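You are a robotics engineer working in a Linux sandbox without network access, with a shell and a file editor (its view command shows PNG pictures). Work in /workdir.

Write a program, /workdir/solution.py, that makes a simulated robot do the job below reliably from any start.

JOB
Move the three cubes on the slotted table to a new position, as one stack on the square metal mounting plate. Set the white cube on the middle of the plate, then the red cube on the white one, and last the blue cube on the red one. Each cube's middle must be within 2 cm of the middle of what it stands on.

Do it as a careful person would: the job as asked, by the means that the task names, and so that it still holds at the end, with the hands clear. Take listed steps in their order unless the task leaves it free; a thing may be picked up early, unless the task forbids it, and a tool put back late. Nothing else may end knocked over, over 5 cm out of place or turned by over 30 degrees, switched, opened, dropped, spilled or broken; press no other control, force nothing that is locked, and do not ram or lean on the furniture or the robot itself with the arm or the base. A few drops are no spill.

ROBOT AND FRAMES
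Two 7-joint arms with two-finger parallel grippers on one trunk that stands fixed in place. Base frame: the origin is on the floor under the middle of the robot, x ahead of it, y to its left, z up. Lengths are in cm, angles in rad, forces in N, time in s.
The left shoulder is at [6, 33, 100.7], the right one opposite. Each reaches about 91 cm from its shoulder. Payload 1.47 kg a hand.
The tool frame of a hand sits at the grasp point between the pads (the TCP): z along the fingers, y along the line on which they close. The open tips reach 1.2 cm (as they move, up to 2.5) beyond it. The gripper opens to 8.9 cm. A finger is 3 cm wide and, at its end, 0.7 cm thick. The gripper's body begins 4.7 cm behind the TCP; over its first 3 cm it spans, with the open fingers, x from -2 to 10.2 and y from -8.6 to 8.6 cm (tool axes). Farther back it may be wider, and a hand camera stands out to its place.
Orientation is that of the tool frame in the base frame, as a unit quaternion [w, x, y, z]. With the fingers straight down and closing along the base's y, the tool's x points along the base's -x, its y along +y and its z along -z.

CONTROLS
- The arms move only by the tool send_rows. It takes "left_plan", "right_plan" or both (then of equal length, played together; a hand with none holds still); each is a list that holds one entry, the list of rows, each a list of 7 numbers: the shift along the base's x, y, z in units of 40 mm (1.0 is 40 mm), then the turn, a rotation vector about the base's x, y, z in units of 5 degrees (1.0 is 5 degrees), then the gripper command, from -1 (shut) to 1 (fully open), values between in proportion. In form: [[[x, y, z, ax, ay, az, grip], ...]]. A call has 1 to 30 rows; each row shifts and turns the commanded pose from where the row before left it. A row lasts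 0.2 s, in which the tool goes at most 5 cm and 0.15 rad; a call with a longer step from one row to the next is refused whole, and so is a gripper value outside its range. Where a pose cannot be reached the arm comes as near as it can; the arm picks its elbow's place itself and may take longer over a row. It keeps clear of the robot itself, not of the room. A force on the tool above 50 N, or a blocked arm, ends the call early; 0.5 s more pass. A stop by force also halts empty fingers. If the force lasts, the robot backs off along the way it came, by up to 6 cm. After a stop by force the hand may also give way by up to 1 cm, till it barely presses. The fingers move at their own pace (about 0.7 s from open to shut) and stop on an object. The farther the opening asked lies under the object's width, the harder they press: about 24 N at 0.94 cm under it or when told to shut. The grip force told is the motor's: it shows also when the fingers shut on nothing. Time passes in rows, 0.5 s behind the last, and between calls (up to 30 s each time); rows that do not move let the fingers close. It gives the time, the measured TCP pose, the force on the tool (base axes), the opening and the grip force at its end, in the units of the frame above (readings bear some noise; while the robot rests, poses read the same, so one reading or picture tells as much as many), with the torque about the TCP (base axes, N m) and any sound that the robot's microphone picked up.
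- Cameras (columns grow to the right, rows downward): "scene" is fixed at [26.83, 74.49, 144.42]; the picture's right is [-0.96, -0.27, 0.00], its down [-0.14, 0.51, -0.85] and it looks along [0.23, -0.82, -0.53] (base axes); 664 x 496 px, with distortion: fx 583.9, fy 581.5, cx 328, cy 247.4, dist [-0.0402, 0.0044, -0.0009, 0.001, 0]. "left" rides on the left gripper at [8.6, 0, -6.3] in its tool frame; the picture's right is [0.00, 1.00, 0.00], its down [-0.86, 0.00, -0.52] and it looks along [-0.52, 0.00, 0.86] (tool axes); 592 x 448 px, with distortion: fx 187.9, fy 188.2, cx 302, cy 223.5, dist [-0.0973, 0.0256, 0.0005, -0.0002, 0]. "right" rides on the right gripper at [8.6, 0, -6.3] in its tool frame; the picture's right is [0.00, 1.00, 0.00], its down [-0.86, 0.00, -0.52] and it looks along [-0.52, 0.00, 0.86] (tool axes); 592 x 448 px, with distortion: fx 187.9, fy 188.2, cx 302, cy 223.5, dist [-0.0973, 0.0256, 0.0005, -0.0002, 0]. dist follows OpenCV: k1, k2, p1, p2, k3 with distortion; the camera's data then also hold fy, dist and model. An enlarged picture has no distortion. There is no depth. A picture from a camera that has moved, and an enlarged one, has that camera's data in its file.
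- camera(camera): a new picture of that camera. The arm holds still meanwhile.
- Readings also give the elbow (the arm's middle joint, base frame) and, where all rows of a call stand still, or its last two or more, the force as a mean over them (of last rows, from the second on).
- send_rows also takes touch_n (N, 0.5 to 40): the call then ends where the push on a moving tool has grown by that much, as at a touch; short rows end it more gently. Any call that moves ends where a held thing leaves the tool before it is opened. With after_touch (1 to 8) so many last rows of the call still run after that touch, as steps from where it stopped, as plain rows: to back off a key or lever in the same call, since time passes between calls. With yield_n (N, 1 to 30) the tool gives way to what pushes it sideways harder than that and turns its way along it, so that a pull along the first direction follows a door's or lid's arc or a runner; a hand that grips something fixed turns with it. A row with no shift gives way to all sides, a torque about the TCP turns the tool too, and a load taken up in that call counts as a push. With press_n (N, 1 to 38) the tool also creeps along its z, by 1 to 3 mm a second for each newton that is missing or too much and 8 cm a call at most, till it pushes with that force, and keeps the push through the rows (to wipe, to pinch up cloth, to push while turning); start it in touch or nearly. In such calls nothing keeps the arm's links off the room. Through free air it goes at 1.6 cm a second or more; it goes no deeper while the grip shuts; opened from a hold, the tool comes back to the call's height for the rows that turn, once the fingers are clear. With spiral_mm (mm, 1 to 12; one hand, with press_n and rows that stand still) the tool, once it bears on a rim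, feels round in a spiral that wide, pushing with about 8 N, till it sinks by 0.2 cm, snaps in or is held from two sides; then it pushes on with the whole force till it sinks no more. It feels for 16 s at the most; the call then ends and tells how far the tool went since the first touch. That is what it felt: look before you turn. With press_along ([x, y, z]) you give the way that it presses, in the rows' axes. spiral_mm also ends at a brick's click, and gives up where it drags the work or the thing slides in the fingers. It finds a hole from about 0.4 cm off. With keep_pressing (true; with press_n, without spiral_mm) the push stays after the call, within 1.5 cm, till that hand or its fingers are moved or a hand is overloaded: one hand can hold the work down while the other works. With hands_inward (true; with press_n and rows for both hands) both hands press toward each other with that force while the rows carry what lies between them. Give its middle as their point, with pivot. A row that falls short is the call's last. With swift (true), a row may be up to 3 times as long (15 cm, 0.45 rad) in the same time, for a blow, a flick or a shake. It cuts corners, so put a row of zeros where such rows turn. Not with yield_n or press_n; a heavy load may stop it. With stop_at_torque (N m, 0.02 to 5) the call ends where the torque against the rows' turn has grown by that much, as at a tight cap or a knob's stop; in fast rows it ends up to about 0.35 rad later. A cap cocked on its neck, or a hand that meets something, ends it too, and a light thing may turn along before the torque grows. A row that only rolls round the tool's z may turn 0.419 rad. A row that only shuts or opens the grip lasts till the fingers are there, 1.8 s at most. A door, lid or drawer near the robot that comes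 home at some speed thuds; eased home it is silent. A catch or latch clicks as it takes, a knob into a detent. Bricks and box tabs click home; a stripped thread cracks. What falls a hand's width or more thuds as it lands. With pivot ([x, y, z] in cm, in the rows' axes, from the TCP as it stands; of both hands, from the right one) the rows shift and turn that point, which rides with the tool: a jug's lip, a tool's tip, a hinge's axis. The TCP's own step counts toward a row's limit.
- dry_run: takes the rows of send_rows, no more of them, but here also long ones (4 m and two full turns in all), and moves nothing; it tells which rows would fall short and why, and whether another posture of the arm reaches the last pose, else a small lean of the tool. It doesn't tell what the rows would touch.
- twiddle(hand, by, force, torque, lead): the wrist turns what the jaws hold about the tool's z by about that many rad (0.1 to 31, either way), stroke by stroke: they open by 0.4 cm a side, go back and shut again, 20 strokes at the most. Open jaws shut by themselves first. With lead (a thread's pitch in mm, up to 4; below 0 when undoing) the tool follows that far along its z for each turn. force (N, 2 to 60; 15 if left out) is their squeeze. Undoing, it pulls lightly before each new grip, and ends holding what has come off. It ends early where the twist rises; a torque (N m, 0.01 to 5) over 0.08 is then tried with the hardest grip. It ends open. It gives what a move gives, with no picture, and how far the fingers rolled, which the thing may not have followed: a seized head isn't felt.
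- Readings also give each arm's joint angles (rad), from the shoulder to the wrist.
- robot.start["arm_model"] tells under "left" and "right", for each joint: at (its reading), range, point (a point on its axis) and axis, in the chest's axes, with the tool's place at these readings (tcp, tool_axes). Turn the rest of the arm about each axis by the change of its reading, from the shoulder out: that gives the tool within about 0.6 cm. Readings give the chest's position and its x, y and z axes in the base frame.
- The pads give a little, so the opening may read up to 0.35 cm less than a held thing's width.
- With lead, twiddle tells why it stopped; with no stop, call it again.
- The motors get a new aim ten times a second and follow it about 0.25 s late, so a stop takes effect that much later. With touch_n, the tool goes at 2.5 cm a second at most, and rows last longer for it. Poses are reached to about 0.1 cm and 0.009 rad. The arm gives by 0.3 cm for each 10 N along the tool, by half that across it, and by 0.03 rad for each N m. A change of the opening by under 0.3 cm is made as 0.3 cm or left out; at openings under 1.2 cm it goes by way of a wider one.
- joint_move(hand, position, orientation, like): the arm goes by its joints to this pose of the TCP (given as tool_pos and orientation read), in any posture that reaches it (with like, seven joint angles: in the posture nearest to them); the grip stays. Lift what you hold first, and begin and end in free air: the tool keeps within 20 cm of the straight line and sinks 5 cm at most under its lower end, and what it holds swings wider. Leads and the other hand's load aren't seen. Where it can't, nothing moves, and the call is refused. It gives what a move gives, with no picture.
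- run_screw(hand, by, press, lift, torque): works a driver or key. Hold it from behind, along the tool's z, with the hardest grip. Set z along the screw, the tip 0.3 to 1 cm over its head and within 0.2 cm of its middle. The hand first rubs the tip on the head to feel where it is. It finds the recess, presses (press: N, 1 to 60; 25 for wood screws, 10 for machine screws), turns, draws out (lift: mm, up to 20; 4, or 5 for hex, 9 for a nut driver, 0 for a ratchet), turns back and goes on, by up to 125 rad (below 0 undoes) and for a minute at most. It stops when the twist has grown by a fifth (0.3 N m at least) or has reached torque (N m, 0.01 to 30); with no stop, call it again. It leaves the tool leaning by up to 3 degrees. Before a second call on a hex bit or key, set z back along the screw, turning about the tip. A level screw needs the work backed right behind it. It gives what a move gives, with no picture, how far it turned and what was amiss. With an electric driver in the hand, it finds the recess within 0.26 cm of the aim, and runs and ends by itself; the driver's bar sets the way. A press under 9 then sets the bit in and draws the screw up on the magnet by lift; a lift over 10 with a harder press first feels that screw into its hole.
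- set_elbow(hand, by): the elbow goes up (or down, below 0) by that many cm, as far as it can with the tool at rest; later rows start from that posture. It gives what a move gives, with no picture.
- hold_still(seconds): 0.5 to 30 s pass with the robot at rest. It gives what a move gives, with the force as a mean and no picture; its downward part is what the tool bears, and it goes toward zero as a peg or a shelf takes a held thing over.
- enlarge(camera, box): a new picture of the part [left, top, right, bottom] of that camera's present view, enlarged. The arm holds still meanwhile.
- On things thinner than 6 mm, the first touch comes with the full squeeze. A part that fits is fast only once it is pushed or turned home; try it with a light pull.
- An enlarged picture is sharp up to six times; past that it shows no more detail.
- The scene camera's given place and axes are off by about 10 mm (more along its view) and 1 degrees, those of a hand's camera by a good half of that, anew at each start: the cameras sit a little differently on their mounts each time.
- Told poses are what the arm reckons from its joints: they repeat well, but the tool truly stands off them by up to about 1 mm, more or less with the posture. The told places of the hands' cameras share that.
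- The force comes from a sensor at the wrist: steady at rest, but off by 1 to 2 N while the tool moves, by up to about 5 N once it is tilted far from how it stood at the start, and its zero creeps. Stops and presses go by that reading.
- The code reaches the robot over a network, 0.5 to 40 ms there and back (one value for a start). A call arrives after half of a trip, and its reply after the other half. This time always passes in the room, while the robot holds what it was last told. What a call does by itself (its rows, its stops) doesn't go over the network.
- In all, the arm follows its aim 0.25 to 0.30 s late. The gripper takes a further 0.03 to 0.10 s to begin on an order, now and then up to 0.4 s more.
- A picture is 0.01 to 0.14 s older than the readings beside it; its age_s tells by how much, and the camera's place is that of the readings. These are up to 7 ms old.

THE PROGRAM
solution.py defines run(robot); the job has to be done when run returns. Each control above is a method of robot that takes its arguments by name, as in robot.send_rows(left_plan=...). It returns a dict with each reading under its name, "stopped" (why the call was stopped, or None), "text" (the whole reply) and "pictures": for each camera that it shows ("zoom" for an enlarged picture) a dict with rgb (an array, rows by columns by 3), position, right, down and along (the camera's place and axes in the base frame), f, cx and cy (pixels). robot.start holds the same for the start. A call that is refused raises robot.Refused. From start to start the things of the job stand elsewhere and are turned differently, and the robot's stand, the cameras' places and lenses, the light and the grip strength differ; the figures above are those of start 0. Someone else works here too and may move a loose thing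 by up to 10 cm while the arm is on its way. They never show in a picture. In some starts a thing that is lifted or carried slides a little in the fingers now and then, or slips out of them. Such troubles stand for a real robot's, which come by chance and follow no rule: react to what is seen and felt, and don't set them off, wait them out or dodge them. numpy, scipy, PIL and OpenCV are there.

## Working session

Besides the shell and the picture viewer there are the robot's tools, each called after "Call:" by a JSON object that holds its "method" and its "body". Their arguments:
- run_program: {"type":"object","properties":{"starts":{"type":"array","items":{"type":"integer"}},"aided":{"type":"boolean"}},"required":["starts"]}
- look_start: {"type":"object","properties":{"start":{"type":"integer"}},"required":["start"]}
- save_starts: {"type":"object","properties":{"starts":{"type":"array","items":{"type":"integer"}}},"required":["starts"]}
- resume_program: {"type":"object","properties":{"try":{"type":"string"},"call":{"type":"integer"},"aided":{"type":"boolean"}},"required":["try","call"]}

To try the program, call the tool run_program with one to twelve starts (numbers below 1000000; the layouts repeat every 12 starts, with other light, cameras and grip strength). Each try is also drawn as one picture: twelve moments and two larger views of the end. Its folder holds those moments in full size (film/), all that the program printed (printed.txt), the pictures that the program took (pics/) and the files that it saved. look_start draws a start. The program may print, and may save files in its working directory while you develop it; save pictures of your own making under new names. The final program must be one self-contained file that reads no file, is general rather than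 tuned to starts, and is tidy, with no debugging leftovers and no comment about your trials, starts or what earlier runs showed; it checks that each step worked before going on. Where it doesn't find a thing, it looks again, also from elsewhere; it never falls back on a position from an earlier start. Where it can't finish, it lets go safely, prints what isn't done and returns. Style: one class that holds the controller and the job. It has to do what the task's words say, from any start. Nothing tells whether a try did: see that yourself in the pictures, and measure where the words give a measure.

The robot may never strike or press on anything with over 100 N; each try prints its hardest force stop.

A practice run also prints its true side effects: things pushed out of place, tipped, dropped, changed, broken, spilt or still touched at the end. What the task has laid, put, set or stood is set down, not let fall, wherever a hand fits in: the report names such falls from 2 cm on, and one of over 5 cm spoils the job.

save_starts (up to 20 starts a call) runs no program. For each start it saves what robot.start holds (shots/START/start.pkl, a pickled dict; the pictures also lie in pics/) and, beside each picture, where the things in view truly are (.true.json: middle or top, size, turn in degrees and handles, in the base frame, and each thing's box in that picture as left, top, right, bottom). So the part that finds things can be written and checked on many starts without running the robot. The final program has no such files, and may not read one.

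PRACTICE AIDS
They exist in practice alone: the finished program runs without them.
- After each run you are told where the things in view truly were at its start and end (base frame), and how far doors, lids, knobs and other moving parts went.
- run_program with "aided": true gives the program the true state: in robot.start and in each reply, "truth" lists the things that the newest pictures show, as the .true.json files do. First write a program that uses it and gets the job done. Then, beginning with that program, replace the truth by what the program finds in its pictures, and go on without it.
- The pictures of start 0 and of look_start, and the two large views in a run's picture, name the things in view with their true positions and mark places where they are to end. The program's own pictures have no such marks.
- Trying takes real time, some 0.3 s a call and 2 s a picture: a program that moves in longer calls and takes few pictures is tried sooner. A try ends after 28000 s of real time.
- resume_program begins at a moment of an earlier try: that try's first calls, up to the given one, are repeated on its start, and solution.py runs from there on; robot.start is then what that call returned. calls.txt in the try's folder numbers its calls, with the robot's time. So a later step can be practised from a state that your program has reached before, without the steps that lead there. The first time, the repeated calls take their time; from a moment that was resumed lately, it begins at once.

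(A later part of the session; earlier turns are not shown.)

View /workdir/pics/m_scene0.png

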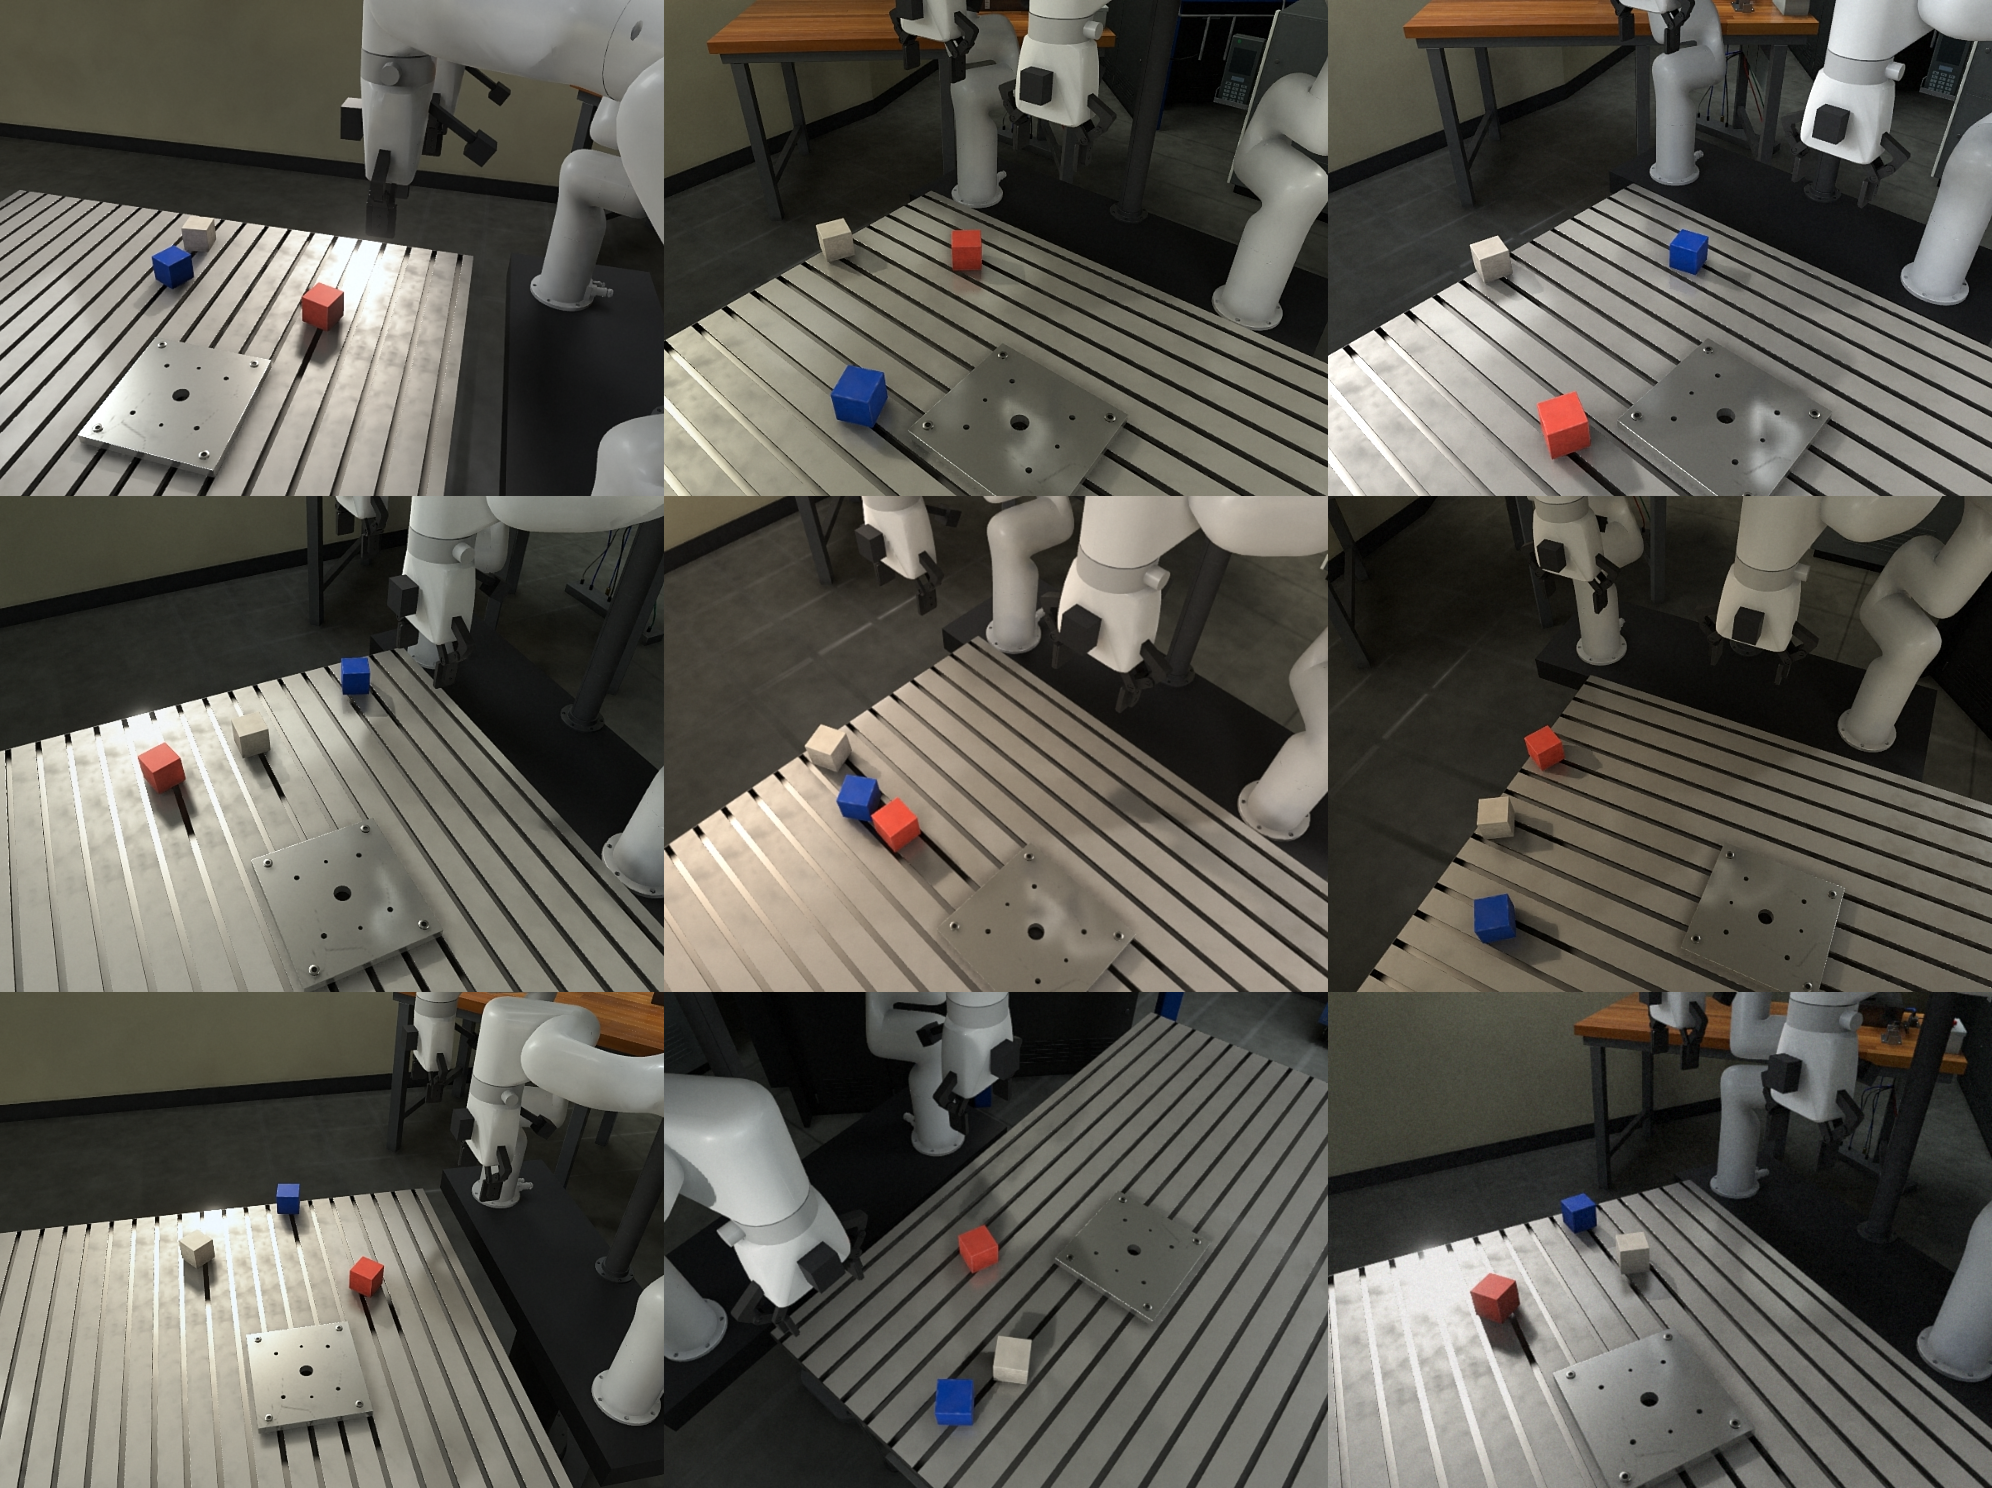

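View /workdir/pics/m_scene1.png

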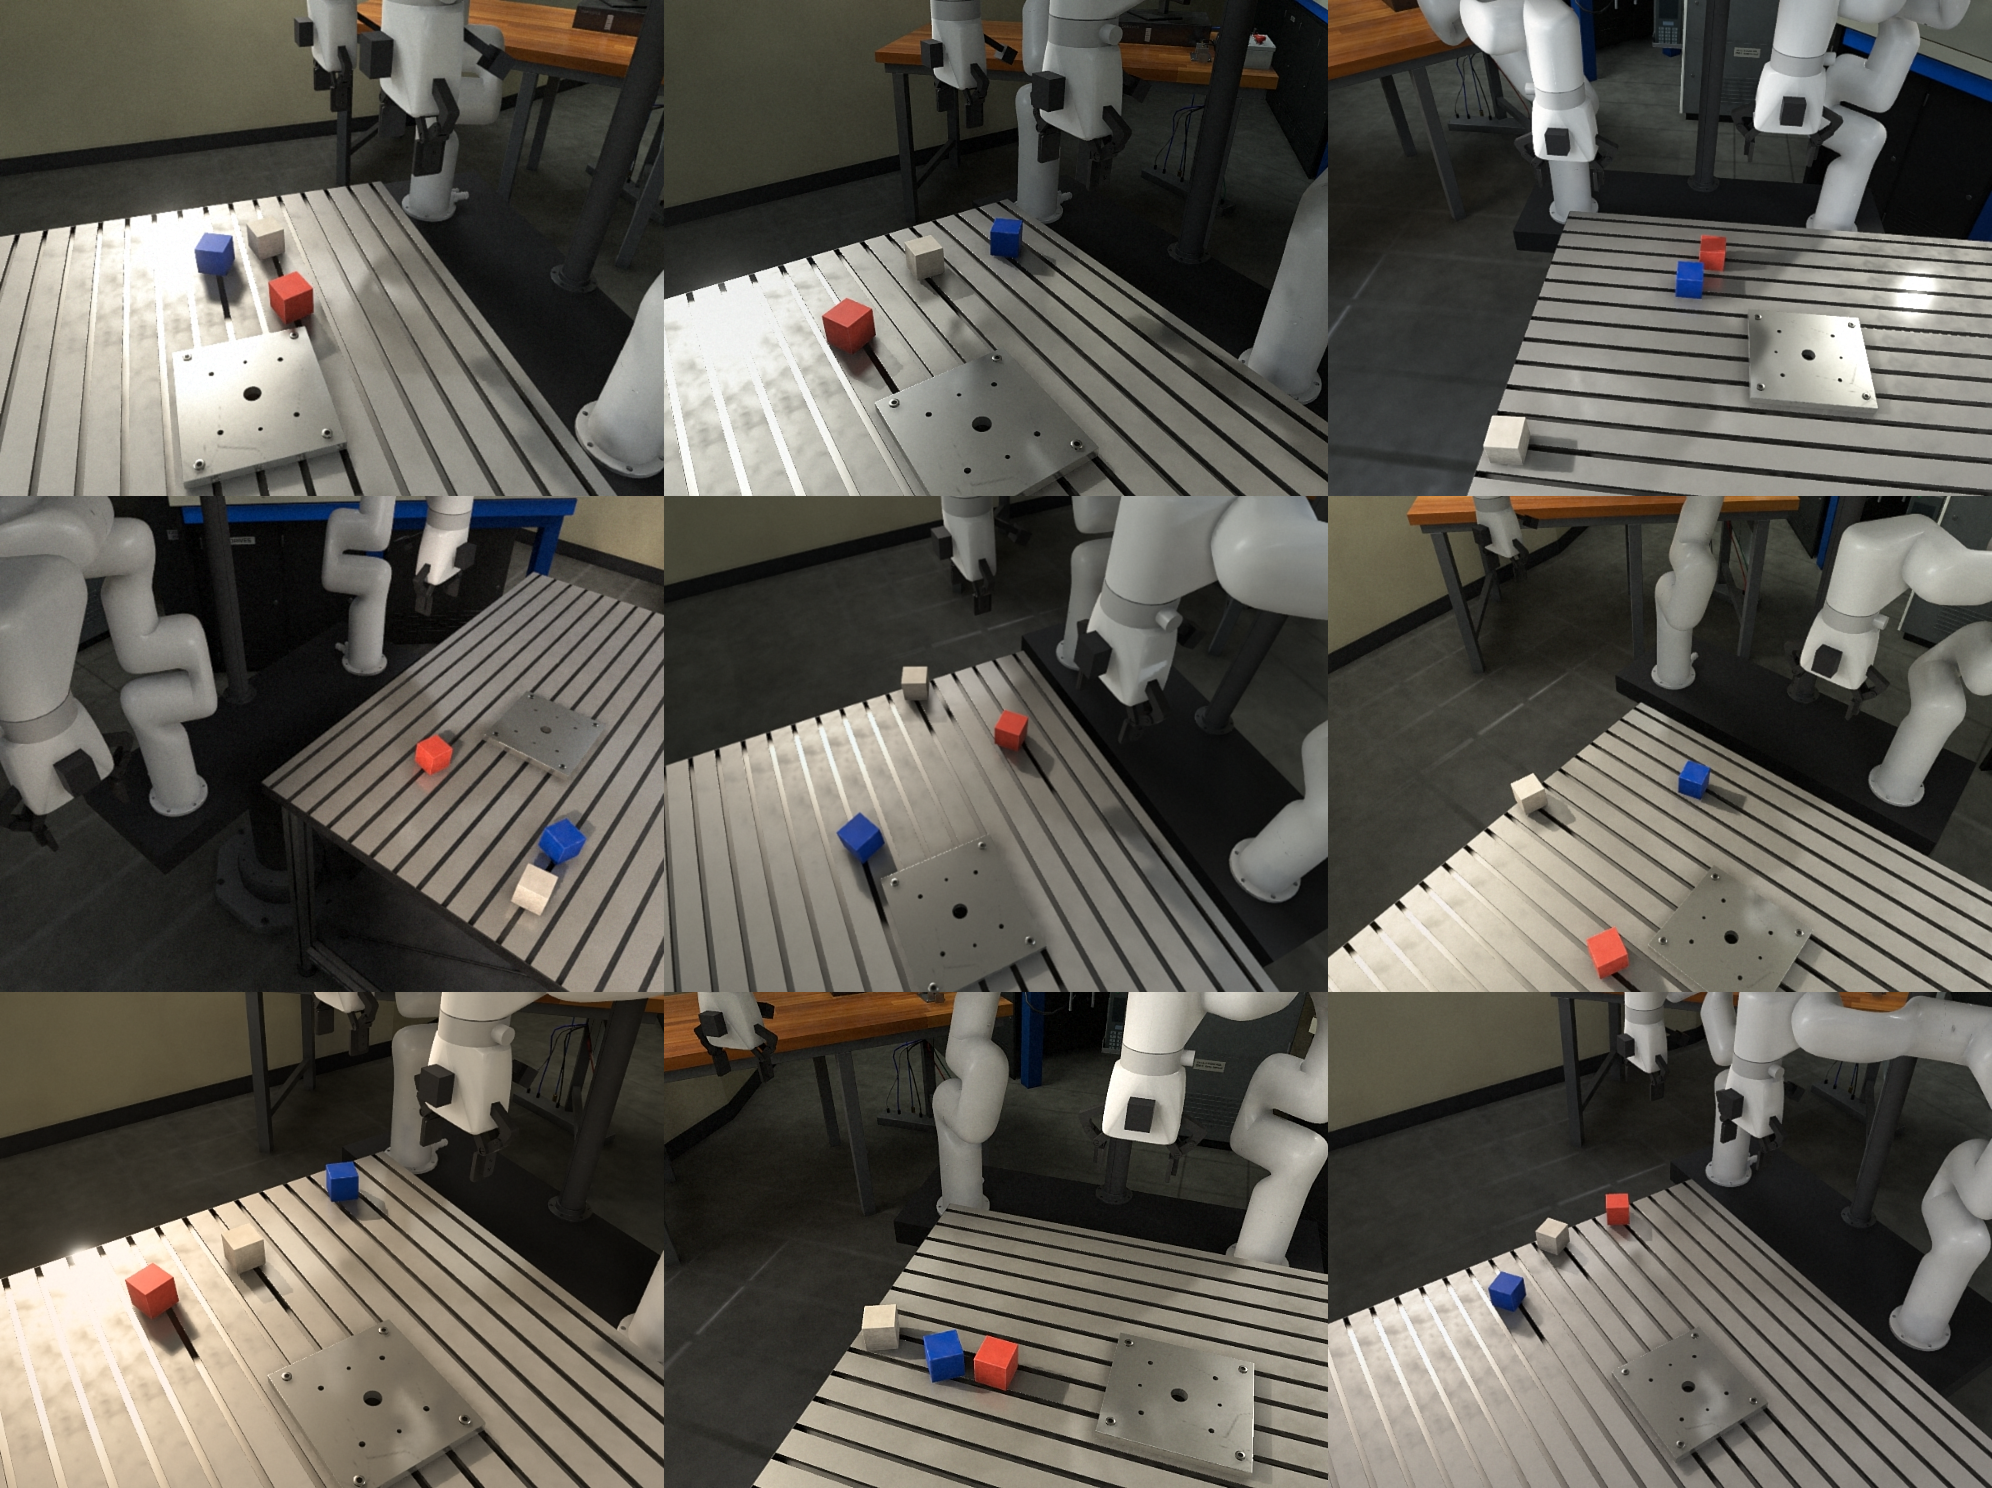

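View /workdir/pics/m_left0.png

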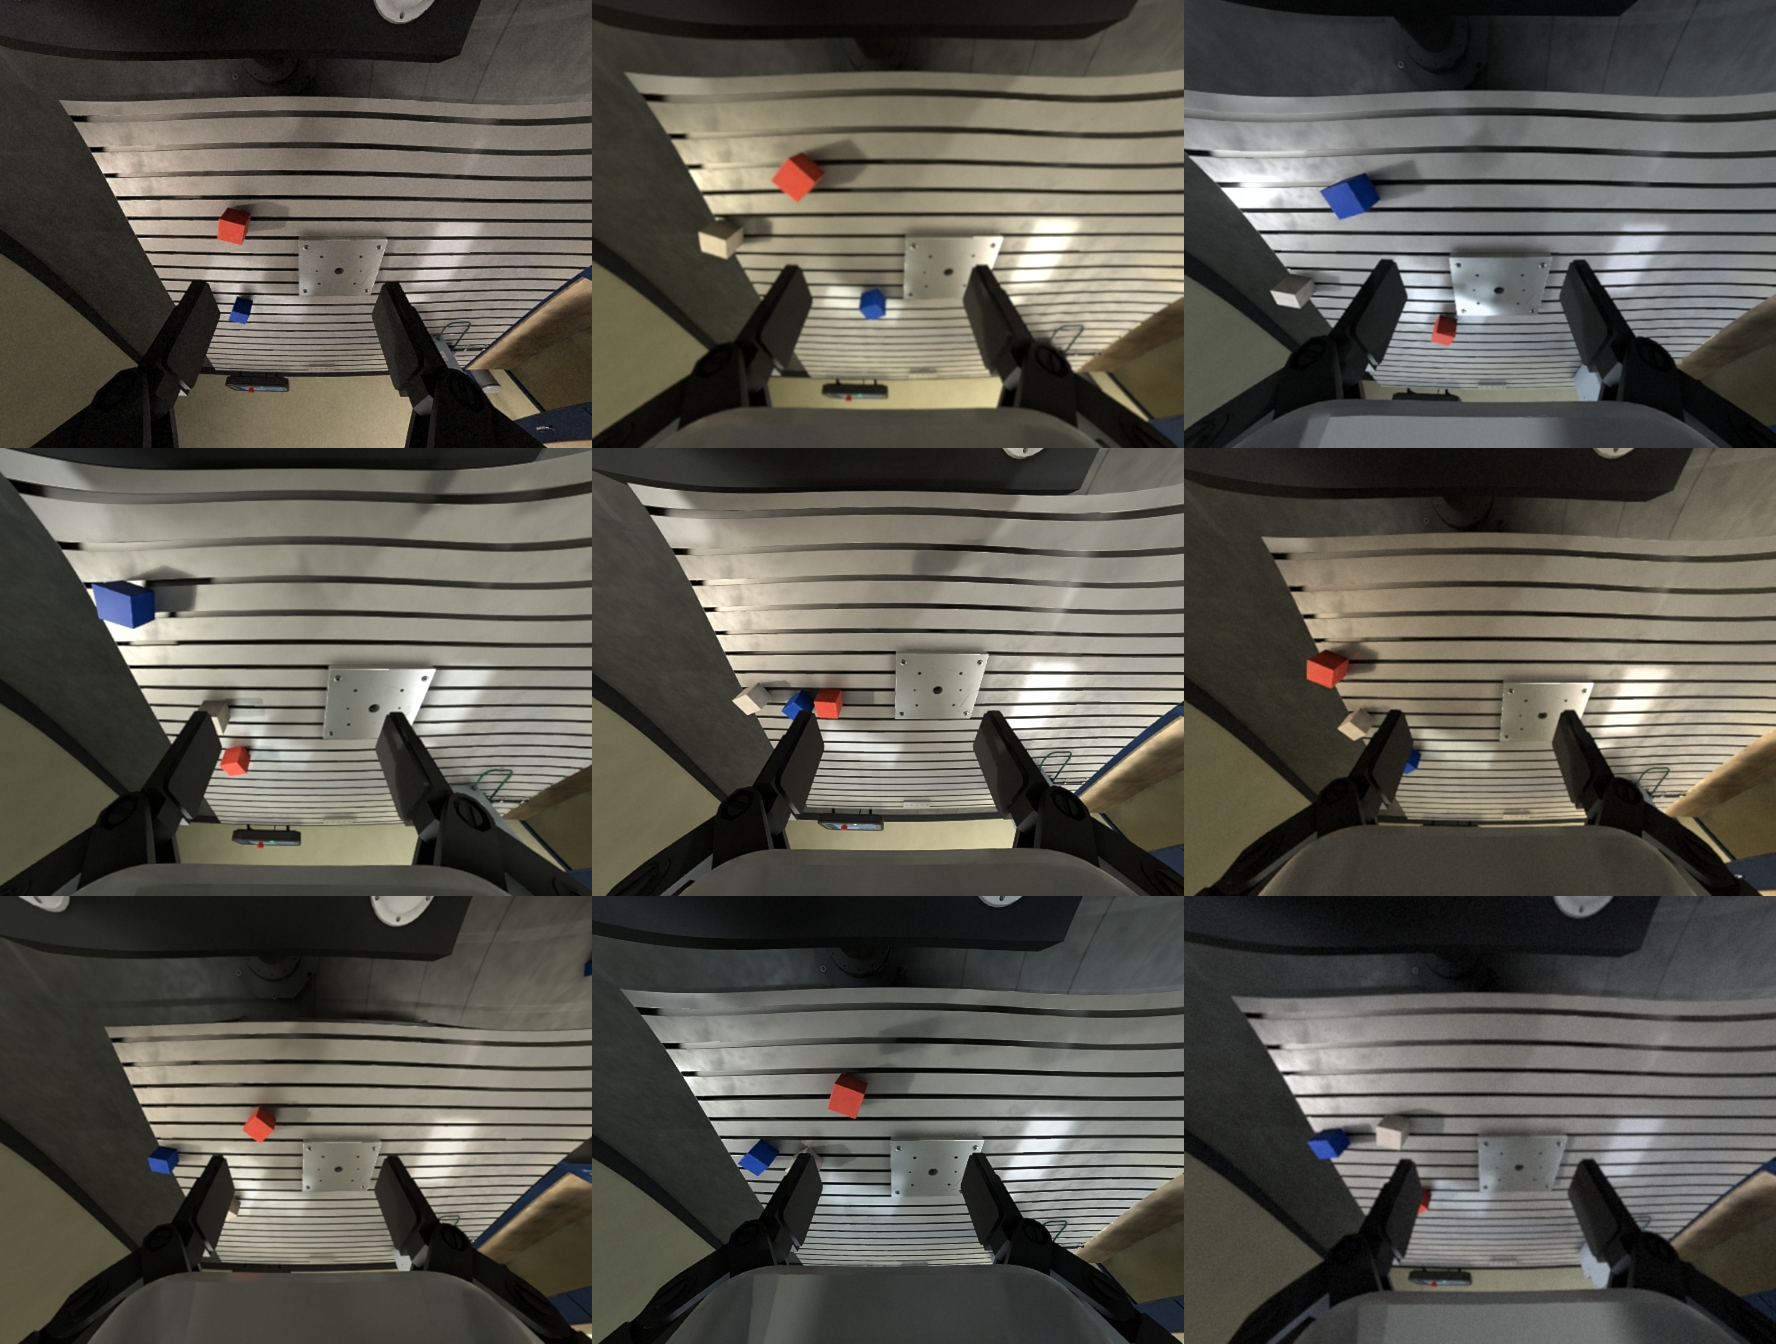

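View /workdir/pics/m_right0.png

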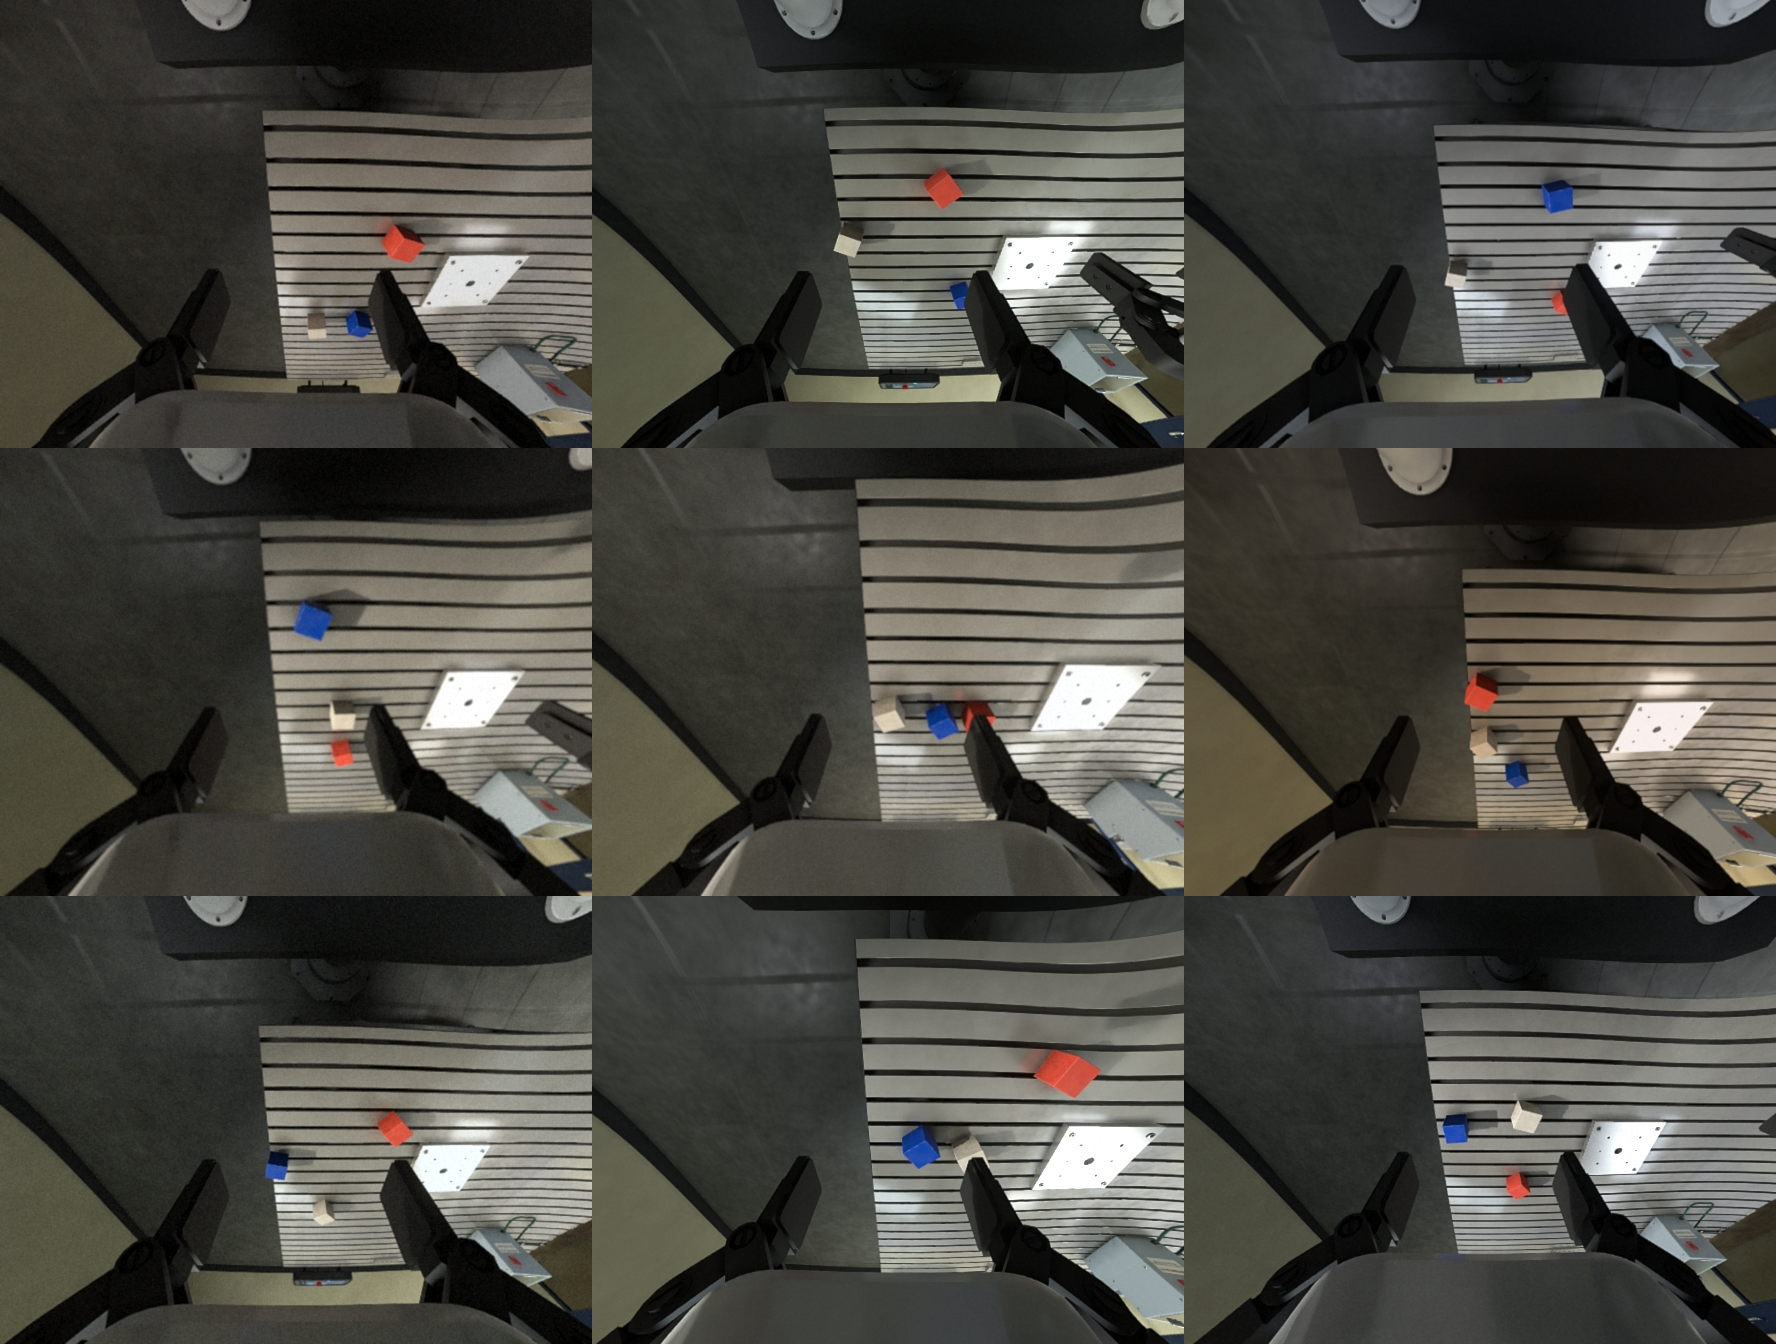

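```bash
mkdir -p /workdir/dev; cd /workdir; cat > dev/common.py <<'EOF'
import pickle, json, numpy as np, cv2
from PIL import Image
def load(i):
    s=pickle.load(open(f'/workdir/shots/{i}/start.pkl','rb'))
    T={}
    for c in ['scene','left','right']:
        for t in json.load(open(f'/workdir/shots/{i}/pics/000_{c}.true.json'))['things']: T[t['name'].split()[0]]=t
    return s,T
def project(p,P):
    P=np.asarray(P,float); d=P-p['position']
    z=d@p['along']; x=d@p['right']/z; y=d@p['down']/z
    if p.get('dist') is not None:
        k1,k2,p1,p2,k3=p['dist']; r2=x*x+y*y; g=1+k1*r2+k2*r2*r2+k3*r2**3
        x,y=x*g+2*p1*x*y+p2*(r2+2*x*x), y*g+p1*(r2+2*y*y)+2*p2*x*y
    return np.stack([p['f']*x+p['cx'],p.get('fy',p['f'])*y+p['cy']],-1)
def ortho(p,z,x0,x1,y0,y1,res):
    X,Y=np.meshgrid(np.arange(x0,x1,res),np.arange(y0,y1,res),indexing='ij')
    uv=project(p,np.stack([X,Y,np.full_like(X,z)],-1)).astype(np.float32)
    return cv2.remap(p['rgb'],uv[...,0],uv[...,1],cv2.INTER_CUBIC)
def montage(ims,n,path):
    h=max(a.shape[0] for a in ims);w=max(a.shape[1] for a in ims)
    M=np.zeros((((len(ims)+n-1)//n)*h,n*w,3),np.uint8)
    for k,a in enumerate(ims): M[k//n*h:k//n*h+a.shape[0],k%n*w:k%n*w+a.shape[1]]=a
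    Image.fromarray(M).save(path)
EOF
cat > dev/a.py <<'EOF'
from common import *
ims=[]
for i in [0,6,7,9,11,17]:
    s,T=load(i); c=T['mounting']['top']
    for cam in ['scene','left']:
        o=ortho(s['pictures'][cam],86.5,c[0]-15,c[0]+15,c[1]-15,c[1]+15,0.075)
        for k in range(0,400,int(400/6)): pass
        cv2.drawMarker(o,(200,200),(0,255,0),0,10)
        for d in (-10,10):
            for e in (-10,10): cv2.drawMarker(o,(int(200+d/.075),int(200+e/.075)),(0,255,0),0,10)
        ims.append(o)
montage(ims,4,'/workdir/pics/plate_ortho.png')
ims=[]
for i in range(20):
    s,T=load(i); c=T['white']['centre']
    for cam in ['scene','right']:
        p=s['pictures'][cam]; u,v=project(p,c); r=int(p['f']*9/np.linalg.norm(c-p['position']))
        o=cv2.getRectSubPix(p['rgb'],(2*r,2*r),(float(u),float(v)))
        ims.append(cv2.resize(o,(220,220),interpolation=cv2.INTER_CUBIC))
montage(ims,8,'/workdir/pics/white_crops.png')
for i in range(20):
    s,T=load(i)
    for h in ['left','right']:
        p=s['pictures'][h]
        from scipy.spatial.transform import Rotation as R
        q=s[h+'_orientation']; M=R.from_quat([*q[1:],q[0]]).as_matrix()
        print(i,h,np.round(M.T@(p['position']-s[h+'_tool_pos']),2),np.round(M.T@p['along'],3),p['f'],p['rgb'].shape,q,s['chest position'],s[h+'_joint angles'][-1])
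EOF
cd dev; python3 a.py
```

```text
0 left [ 8.62 -0.08 -6.26] [-0.517  0.     0.856] 187.9 (448, 592, 3) [0.0, 0.0, 1.0, 0.0] [-0.0, -0.02, 100.71] -2.409
0 right [ 8.62 -0.08 -6.31] [-0.517 -0.     0.856] 187.9 (448, 592, 3) [0.0, -0.001, 1.0, 0.001] [-0.0, -0.02, 100.71] -2.417
1 left [ 8.6  -0.04 -6.26] [-0.518 -0.001  0.856] 187.9 (448, 592, 3) [0.0, 0.0, 1.0, 0.001] [-0.01, 0.0, 100.7] -2.459
1 right [ 8.56 -0.04 -6.33] [-0.516 -0.     0.856] 187.9 (448, 592, 3) [0.0, 0.0, 1.0, 0.0] [-0.01, 0.0, 100.7] -2.382
2 left [ 8.68  0.03 -6.25] [-0.517 -0.001  0.856] 187.9 (448, 592, 3) [0.0, -0.001, 1.0, 0.001] [0.0, 0.0, 100.7] -2.368
2 right [ 8.71  0.03 -6.28] [-0.516 -0.001  0.856] 187.9 (448, 592, 3) [0.0, -0.001, 1.0, 0.0] [0.0, 0.0, 100.7] -2.402
3 left [ 8.6  -0.05 -6.25] [-0.516 -0.002  0.857] 187.9 (448, 592, 3) [0.001, 0.0, 1.0, 0.001] [0.01, -0.0, 100.71] -2.461
3 right [ 8.59 -0.06 -6.3 ] [-0.517 -0.002  0.856] 187.9 (448, 592, 3) [0.0, -0.001, 1.0, 0.0] [0.01, -0.0, 100.71] -2.416
4 left [ 8.6   0.06 -6.24] [-0.517 -0.002  0.856] 187.9 (448, 592, 3) [-0.001, -0.004, 1.0, 0.0] [0.02, -0.01, 100.7] -2.48
4 right [ 8.64  0.09 -6.31] [-0.517 -0.002  0.856] 187.9 (448, 592, 3) [0.0, -0.001, 1.0, 0.0] [0.02, -0.01, 100.7] -2.433
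5 left [ 8.66 -0.03 -6.26] [-0.516 -0.002  0.856] 187.9 (448, 592, 3) [0.001, -0.001, 1.0, 0.0] [0.01, -0.01, 100.7] -2.466
5 right [ 8.71 -0.07 -6.3 ] [-0.518 -0.001  0.855] 187.9 (448, 592, 3) [-0.001, 0.0, 1.0, -0.001] [0.01, -0.01, 100.7] -2.402
6 left [ 8.54  0.02 -6.22] [-0.517 -0.     0.856] 187.9 (448, 592, 3) [0.0, 0.001, 1.0, 0.001] [0.01, 0.02, 100.69] -2.409
6 right [ 8.54  0.04 -6.33] [-0.517 -0.     0.856] 187.9 (448, 592, 3) [0.0, 0.0, 1.0, 0.0] [0.01, 0.02, 100.69] -2.388
7 left [ 8.66  0.03 -6.24] [-0.516 -0.001  0.856] 187.9 (448, 592, 3) [0.0, 0.0, 1.0, 0.0] [-0.01, -0.0, 100.7] -2.412
7 right [ 8.72  0.08 -6.29] [-0.517 -0.001  0.856] 187.9 (448, 592, 3) [0.0, -0.001, 1.0, 0.0] [-0.01, -0.0, 100.7] -2.414
8 left [ 8.64  0.07 -6.25] [-0.517 -0.001  0.856] 187.9 (448, 592, 3) [-0.001, -0.001, 1.0, 0.001] [0.0, 0.02, 100.69] -2.327
8 right [ 8.65  0.09 -6.33] [-0.516 -0.001  0.857] 187.9 (448, 592, 3) [0.001, -0.001, 1.0, 0.0] [0.0, 0.02, 100.69] -2.47
9 left [ 8.55  0.02 -6.24] [-0.516  0.001  0.856] 187.9 (448, 592, 3) [0.0, -0.001, 1.0, 0.0] [-0.02, 0.01, 100.7] -2.436
9 right [ 8.52  0.01 -6.32] [-0.516  0.001  0.857] 187.9 (448, 592, 3) [0.002, 0.0, 1.0, 0.001] [-0.02, 0.01, 100.7] -2.37
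10 left [ 8.58  0.03 -6.26] [-0.517 -0.     0.856] 187.9 (448, 592, 3) [0.0, -0.001, 1.0, 0.0] [-0.01, -0.0, 100.71] -2.412
10 right [ 8.55  0.02 -6.3 ] [-0.519 -0.     0.855] 187.9 (448, 592, 3) [-0.001, 0.0, 1.0, 0.0] [-0.01, -0.0, 100.71] -2.449
11 left [ 8.62  0.06 -6.22] [-0.517  0.001  0.856] 187.9 (448, 592, 3) [0.0, 0.001, 1.0, 0.0] [-0.0, 0.0, 100.69] -2.522
11 right [ 8.66  0.04 -6.3 ] [-0.517  0.     0.856] 187.9 (448, 592, 3) [0.0, 0.0, 1.0, 0.0] [-0.0, 0.0, 100.69] -2.426
12 left [ 8.61  0.04 -6.22] [-0.517  0.     0.856] 187.9 (448, 592, 3) [0.0, -0.001, 1.0, -0.001] [0.0, 0.01, 100.68] -2.421
12 right [ 8.62  0.1  -6.29] [-0.518 -0.001  0.856] 187.9 (448, 592, 3) [0.0, 0.0, 1.0, 0.001] [0.0, 0.01, 100.68] 2.416
13 left [ 8.67 -0.03 -6.24] [-0.519 -0.     0.855] 187.9 (448, 592, 3) [-0.001, -0.001, 1.0, 0.0] [0.01, -0.0, 100.72] -2.532
13 right [ 8.67 -0.06 -6.29] [-0.518 -0.     0.856] 187.9 (448, 592, 3) [0.002, -0.001, 1.0, 0.0] [0.01, -0.0, 100.72] -2.435
14 left [ 8.63  0.08 -6.22] [-0.519  0.001  0.855] 187.9 (448, 592, 3) [0.0, -0.002, 1.0, -0.002] [0.0, -0.0, 100.7] -2.412
14 right [ 8.65  0.08 -6.32] [-0.518  0.     0.855] 187.9 (448, 592, 3) [0.0, 0.001, 1.0, 0.001] [0.0, -0.0, 100.7] 2.409
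15 left [ 8.59 -0.04 -6.2 ] [-0.517  0.001  0.856] 187.9 (448, 592, 3) [-0.001, -0.001, 1.0, 0.0] [-0.02, -0.01, 100.71] -2.499
15 right [ 8.57 -0.05 -6.31] [-0.516  0.001  0.856] 187.9 (448, 592, 3) [0.0, 0.0, 1.0, 0.0] [-0.02, -0.01, 100.71] -2.384
16 left [ 8.62  0.05 -6.2 ] [-0.517  0.001  0.856] 187.9 (448, 592, 3) [0.0, -0.001, 1.0, 0.0] [-0.01, 0.0, 100.7] -2.484
16 right [ 8.63  0.09 -6.28] [-0.516  0.001  0.856] 187.9 (448, 592, 3) [0.001, 0.0, 1.0, 0.0] [-0.01, 0.0, 100.7] 2.251
17 left [ 8.62 -0.06 -6.22] [-0.517 -0.001  0.856] 187.9 (448, 592, 3) [0.0, -0.001, 1.0, 0.001] [0.01, -0.01, 100.68] -2.475
17 right [ 8.59 -0.11 -6.31] [-0.515  0.     0.857] 187.9 (448, 592, 3) [0.001, -0.001, 1.0, 0.001] [0.01, -0.01, 100.68] -2.409
18 left [ 8.64 -0.05 -6.23] [-0.517 -0.001  0.856] 187.9 (448, 592, 3) [0.0, -0.001, 1.0, 0.0] [-0.02, -0.01, 100.7] -2.412
18 right [ 8.65 -0.12 -6.31] [-0.517 -0.002  0.856] 187.9 (448, 592, 3) [0.0, -0.001, 1.0, 0.0] [-0.02, -0.01, 100.7] -2.414
19 left [ 8.62 -0.05 -6.24] [-0.517  0.     0.856] 187.9 (448, 592, 3) [-0.001, 0.001, 1.0, 0.001] [0.02, -0.0, 100.7] -2.545
19 right [ 8.63 -0.05 -6.31] [-0.516 -0.     0.857] 187.9 (448, 592, 3) [0.0, -0.001, 1.0, 0.0] [0.02, -0.0, 100.7] -2.377
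```

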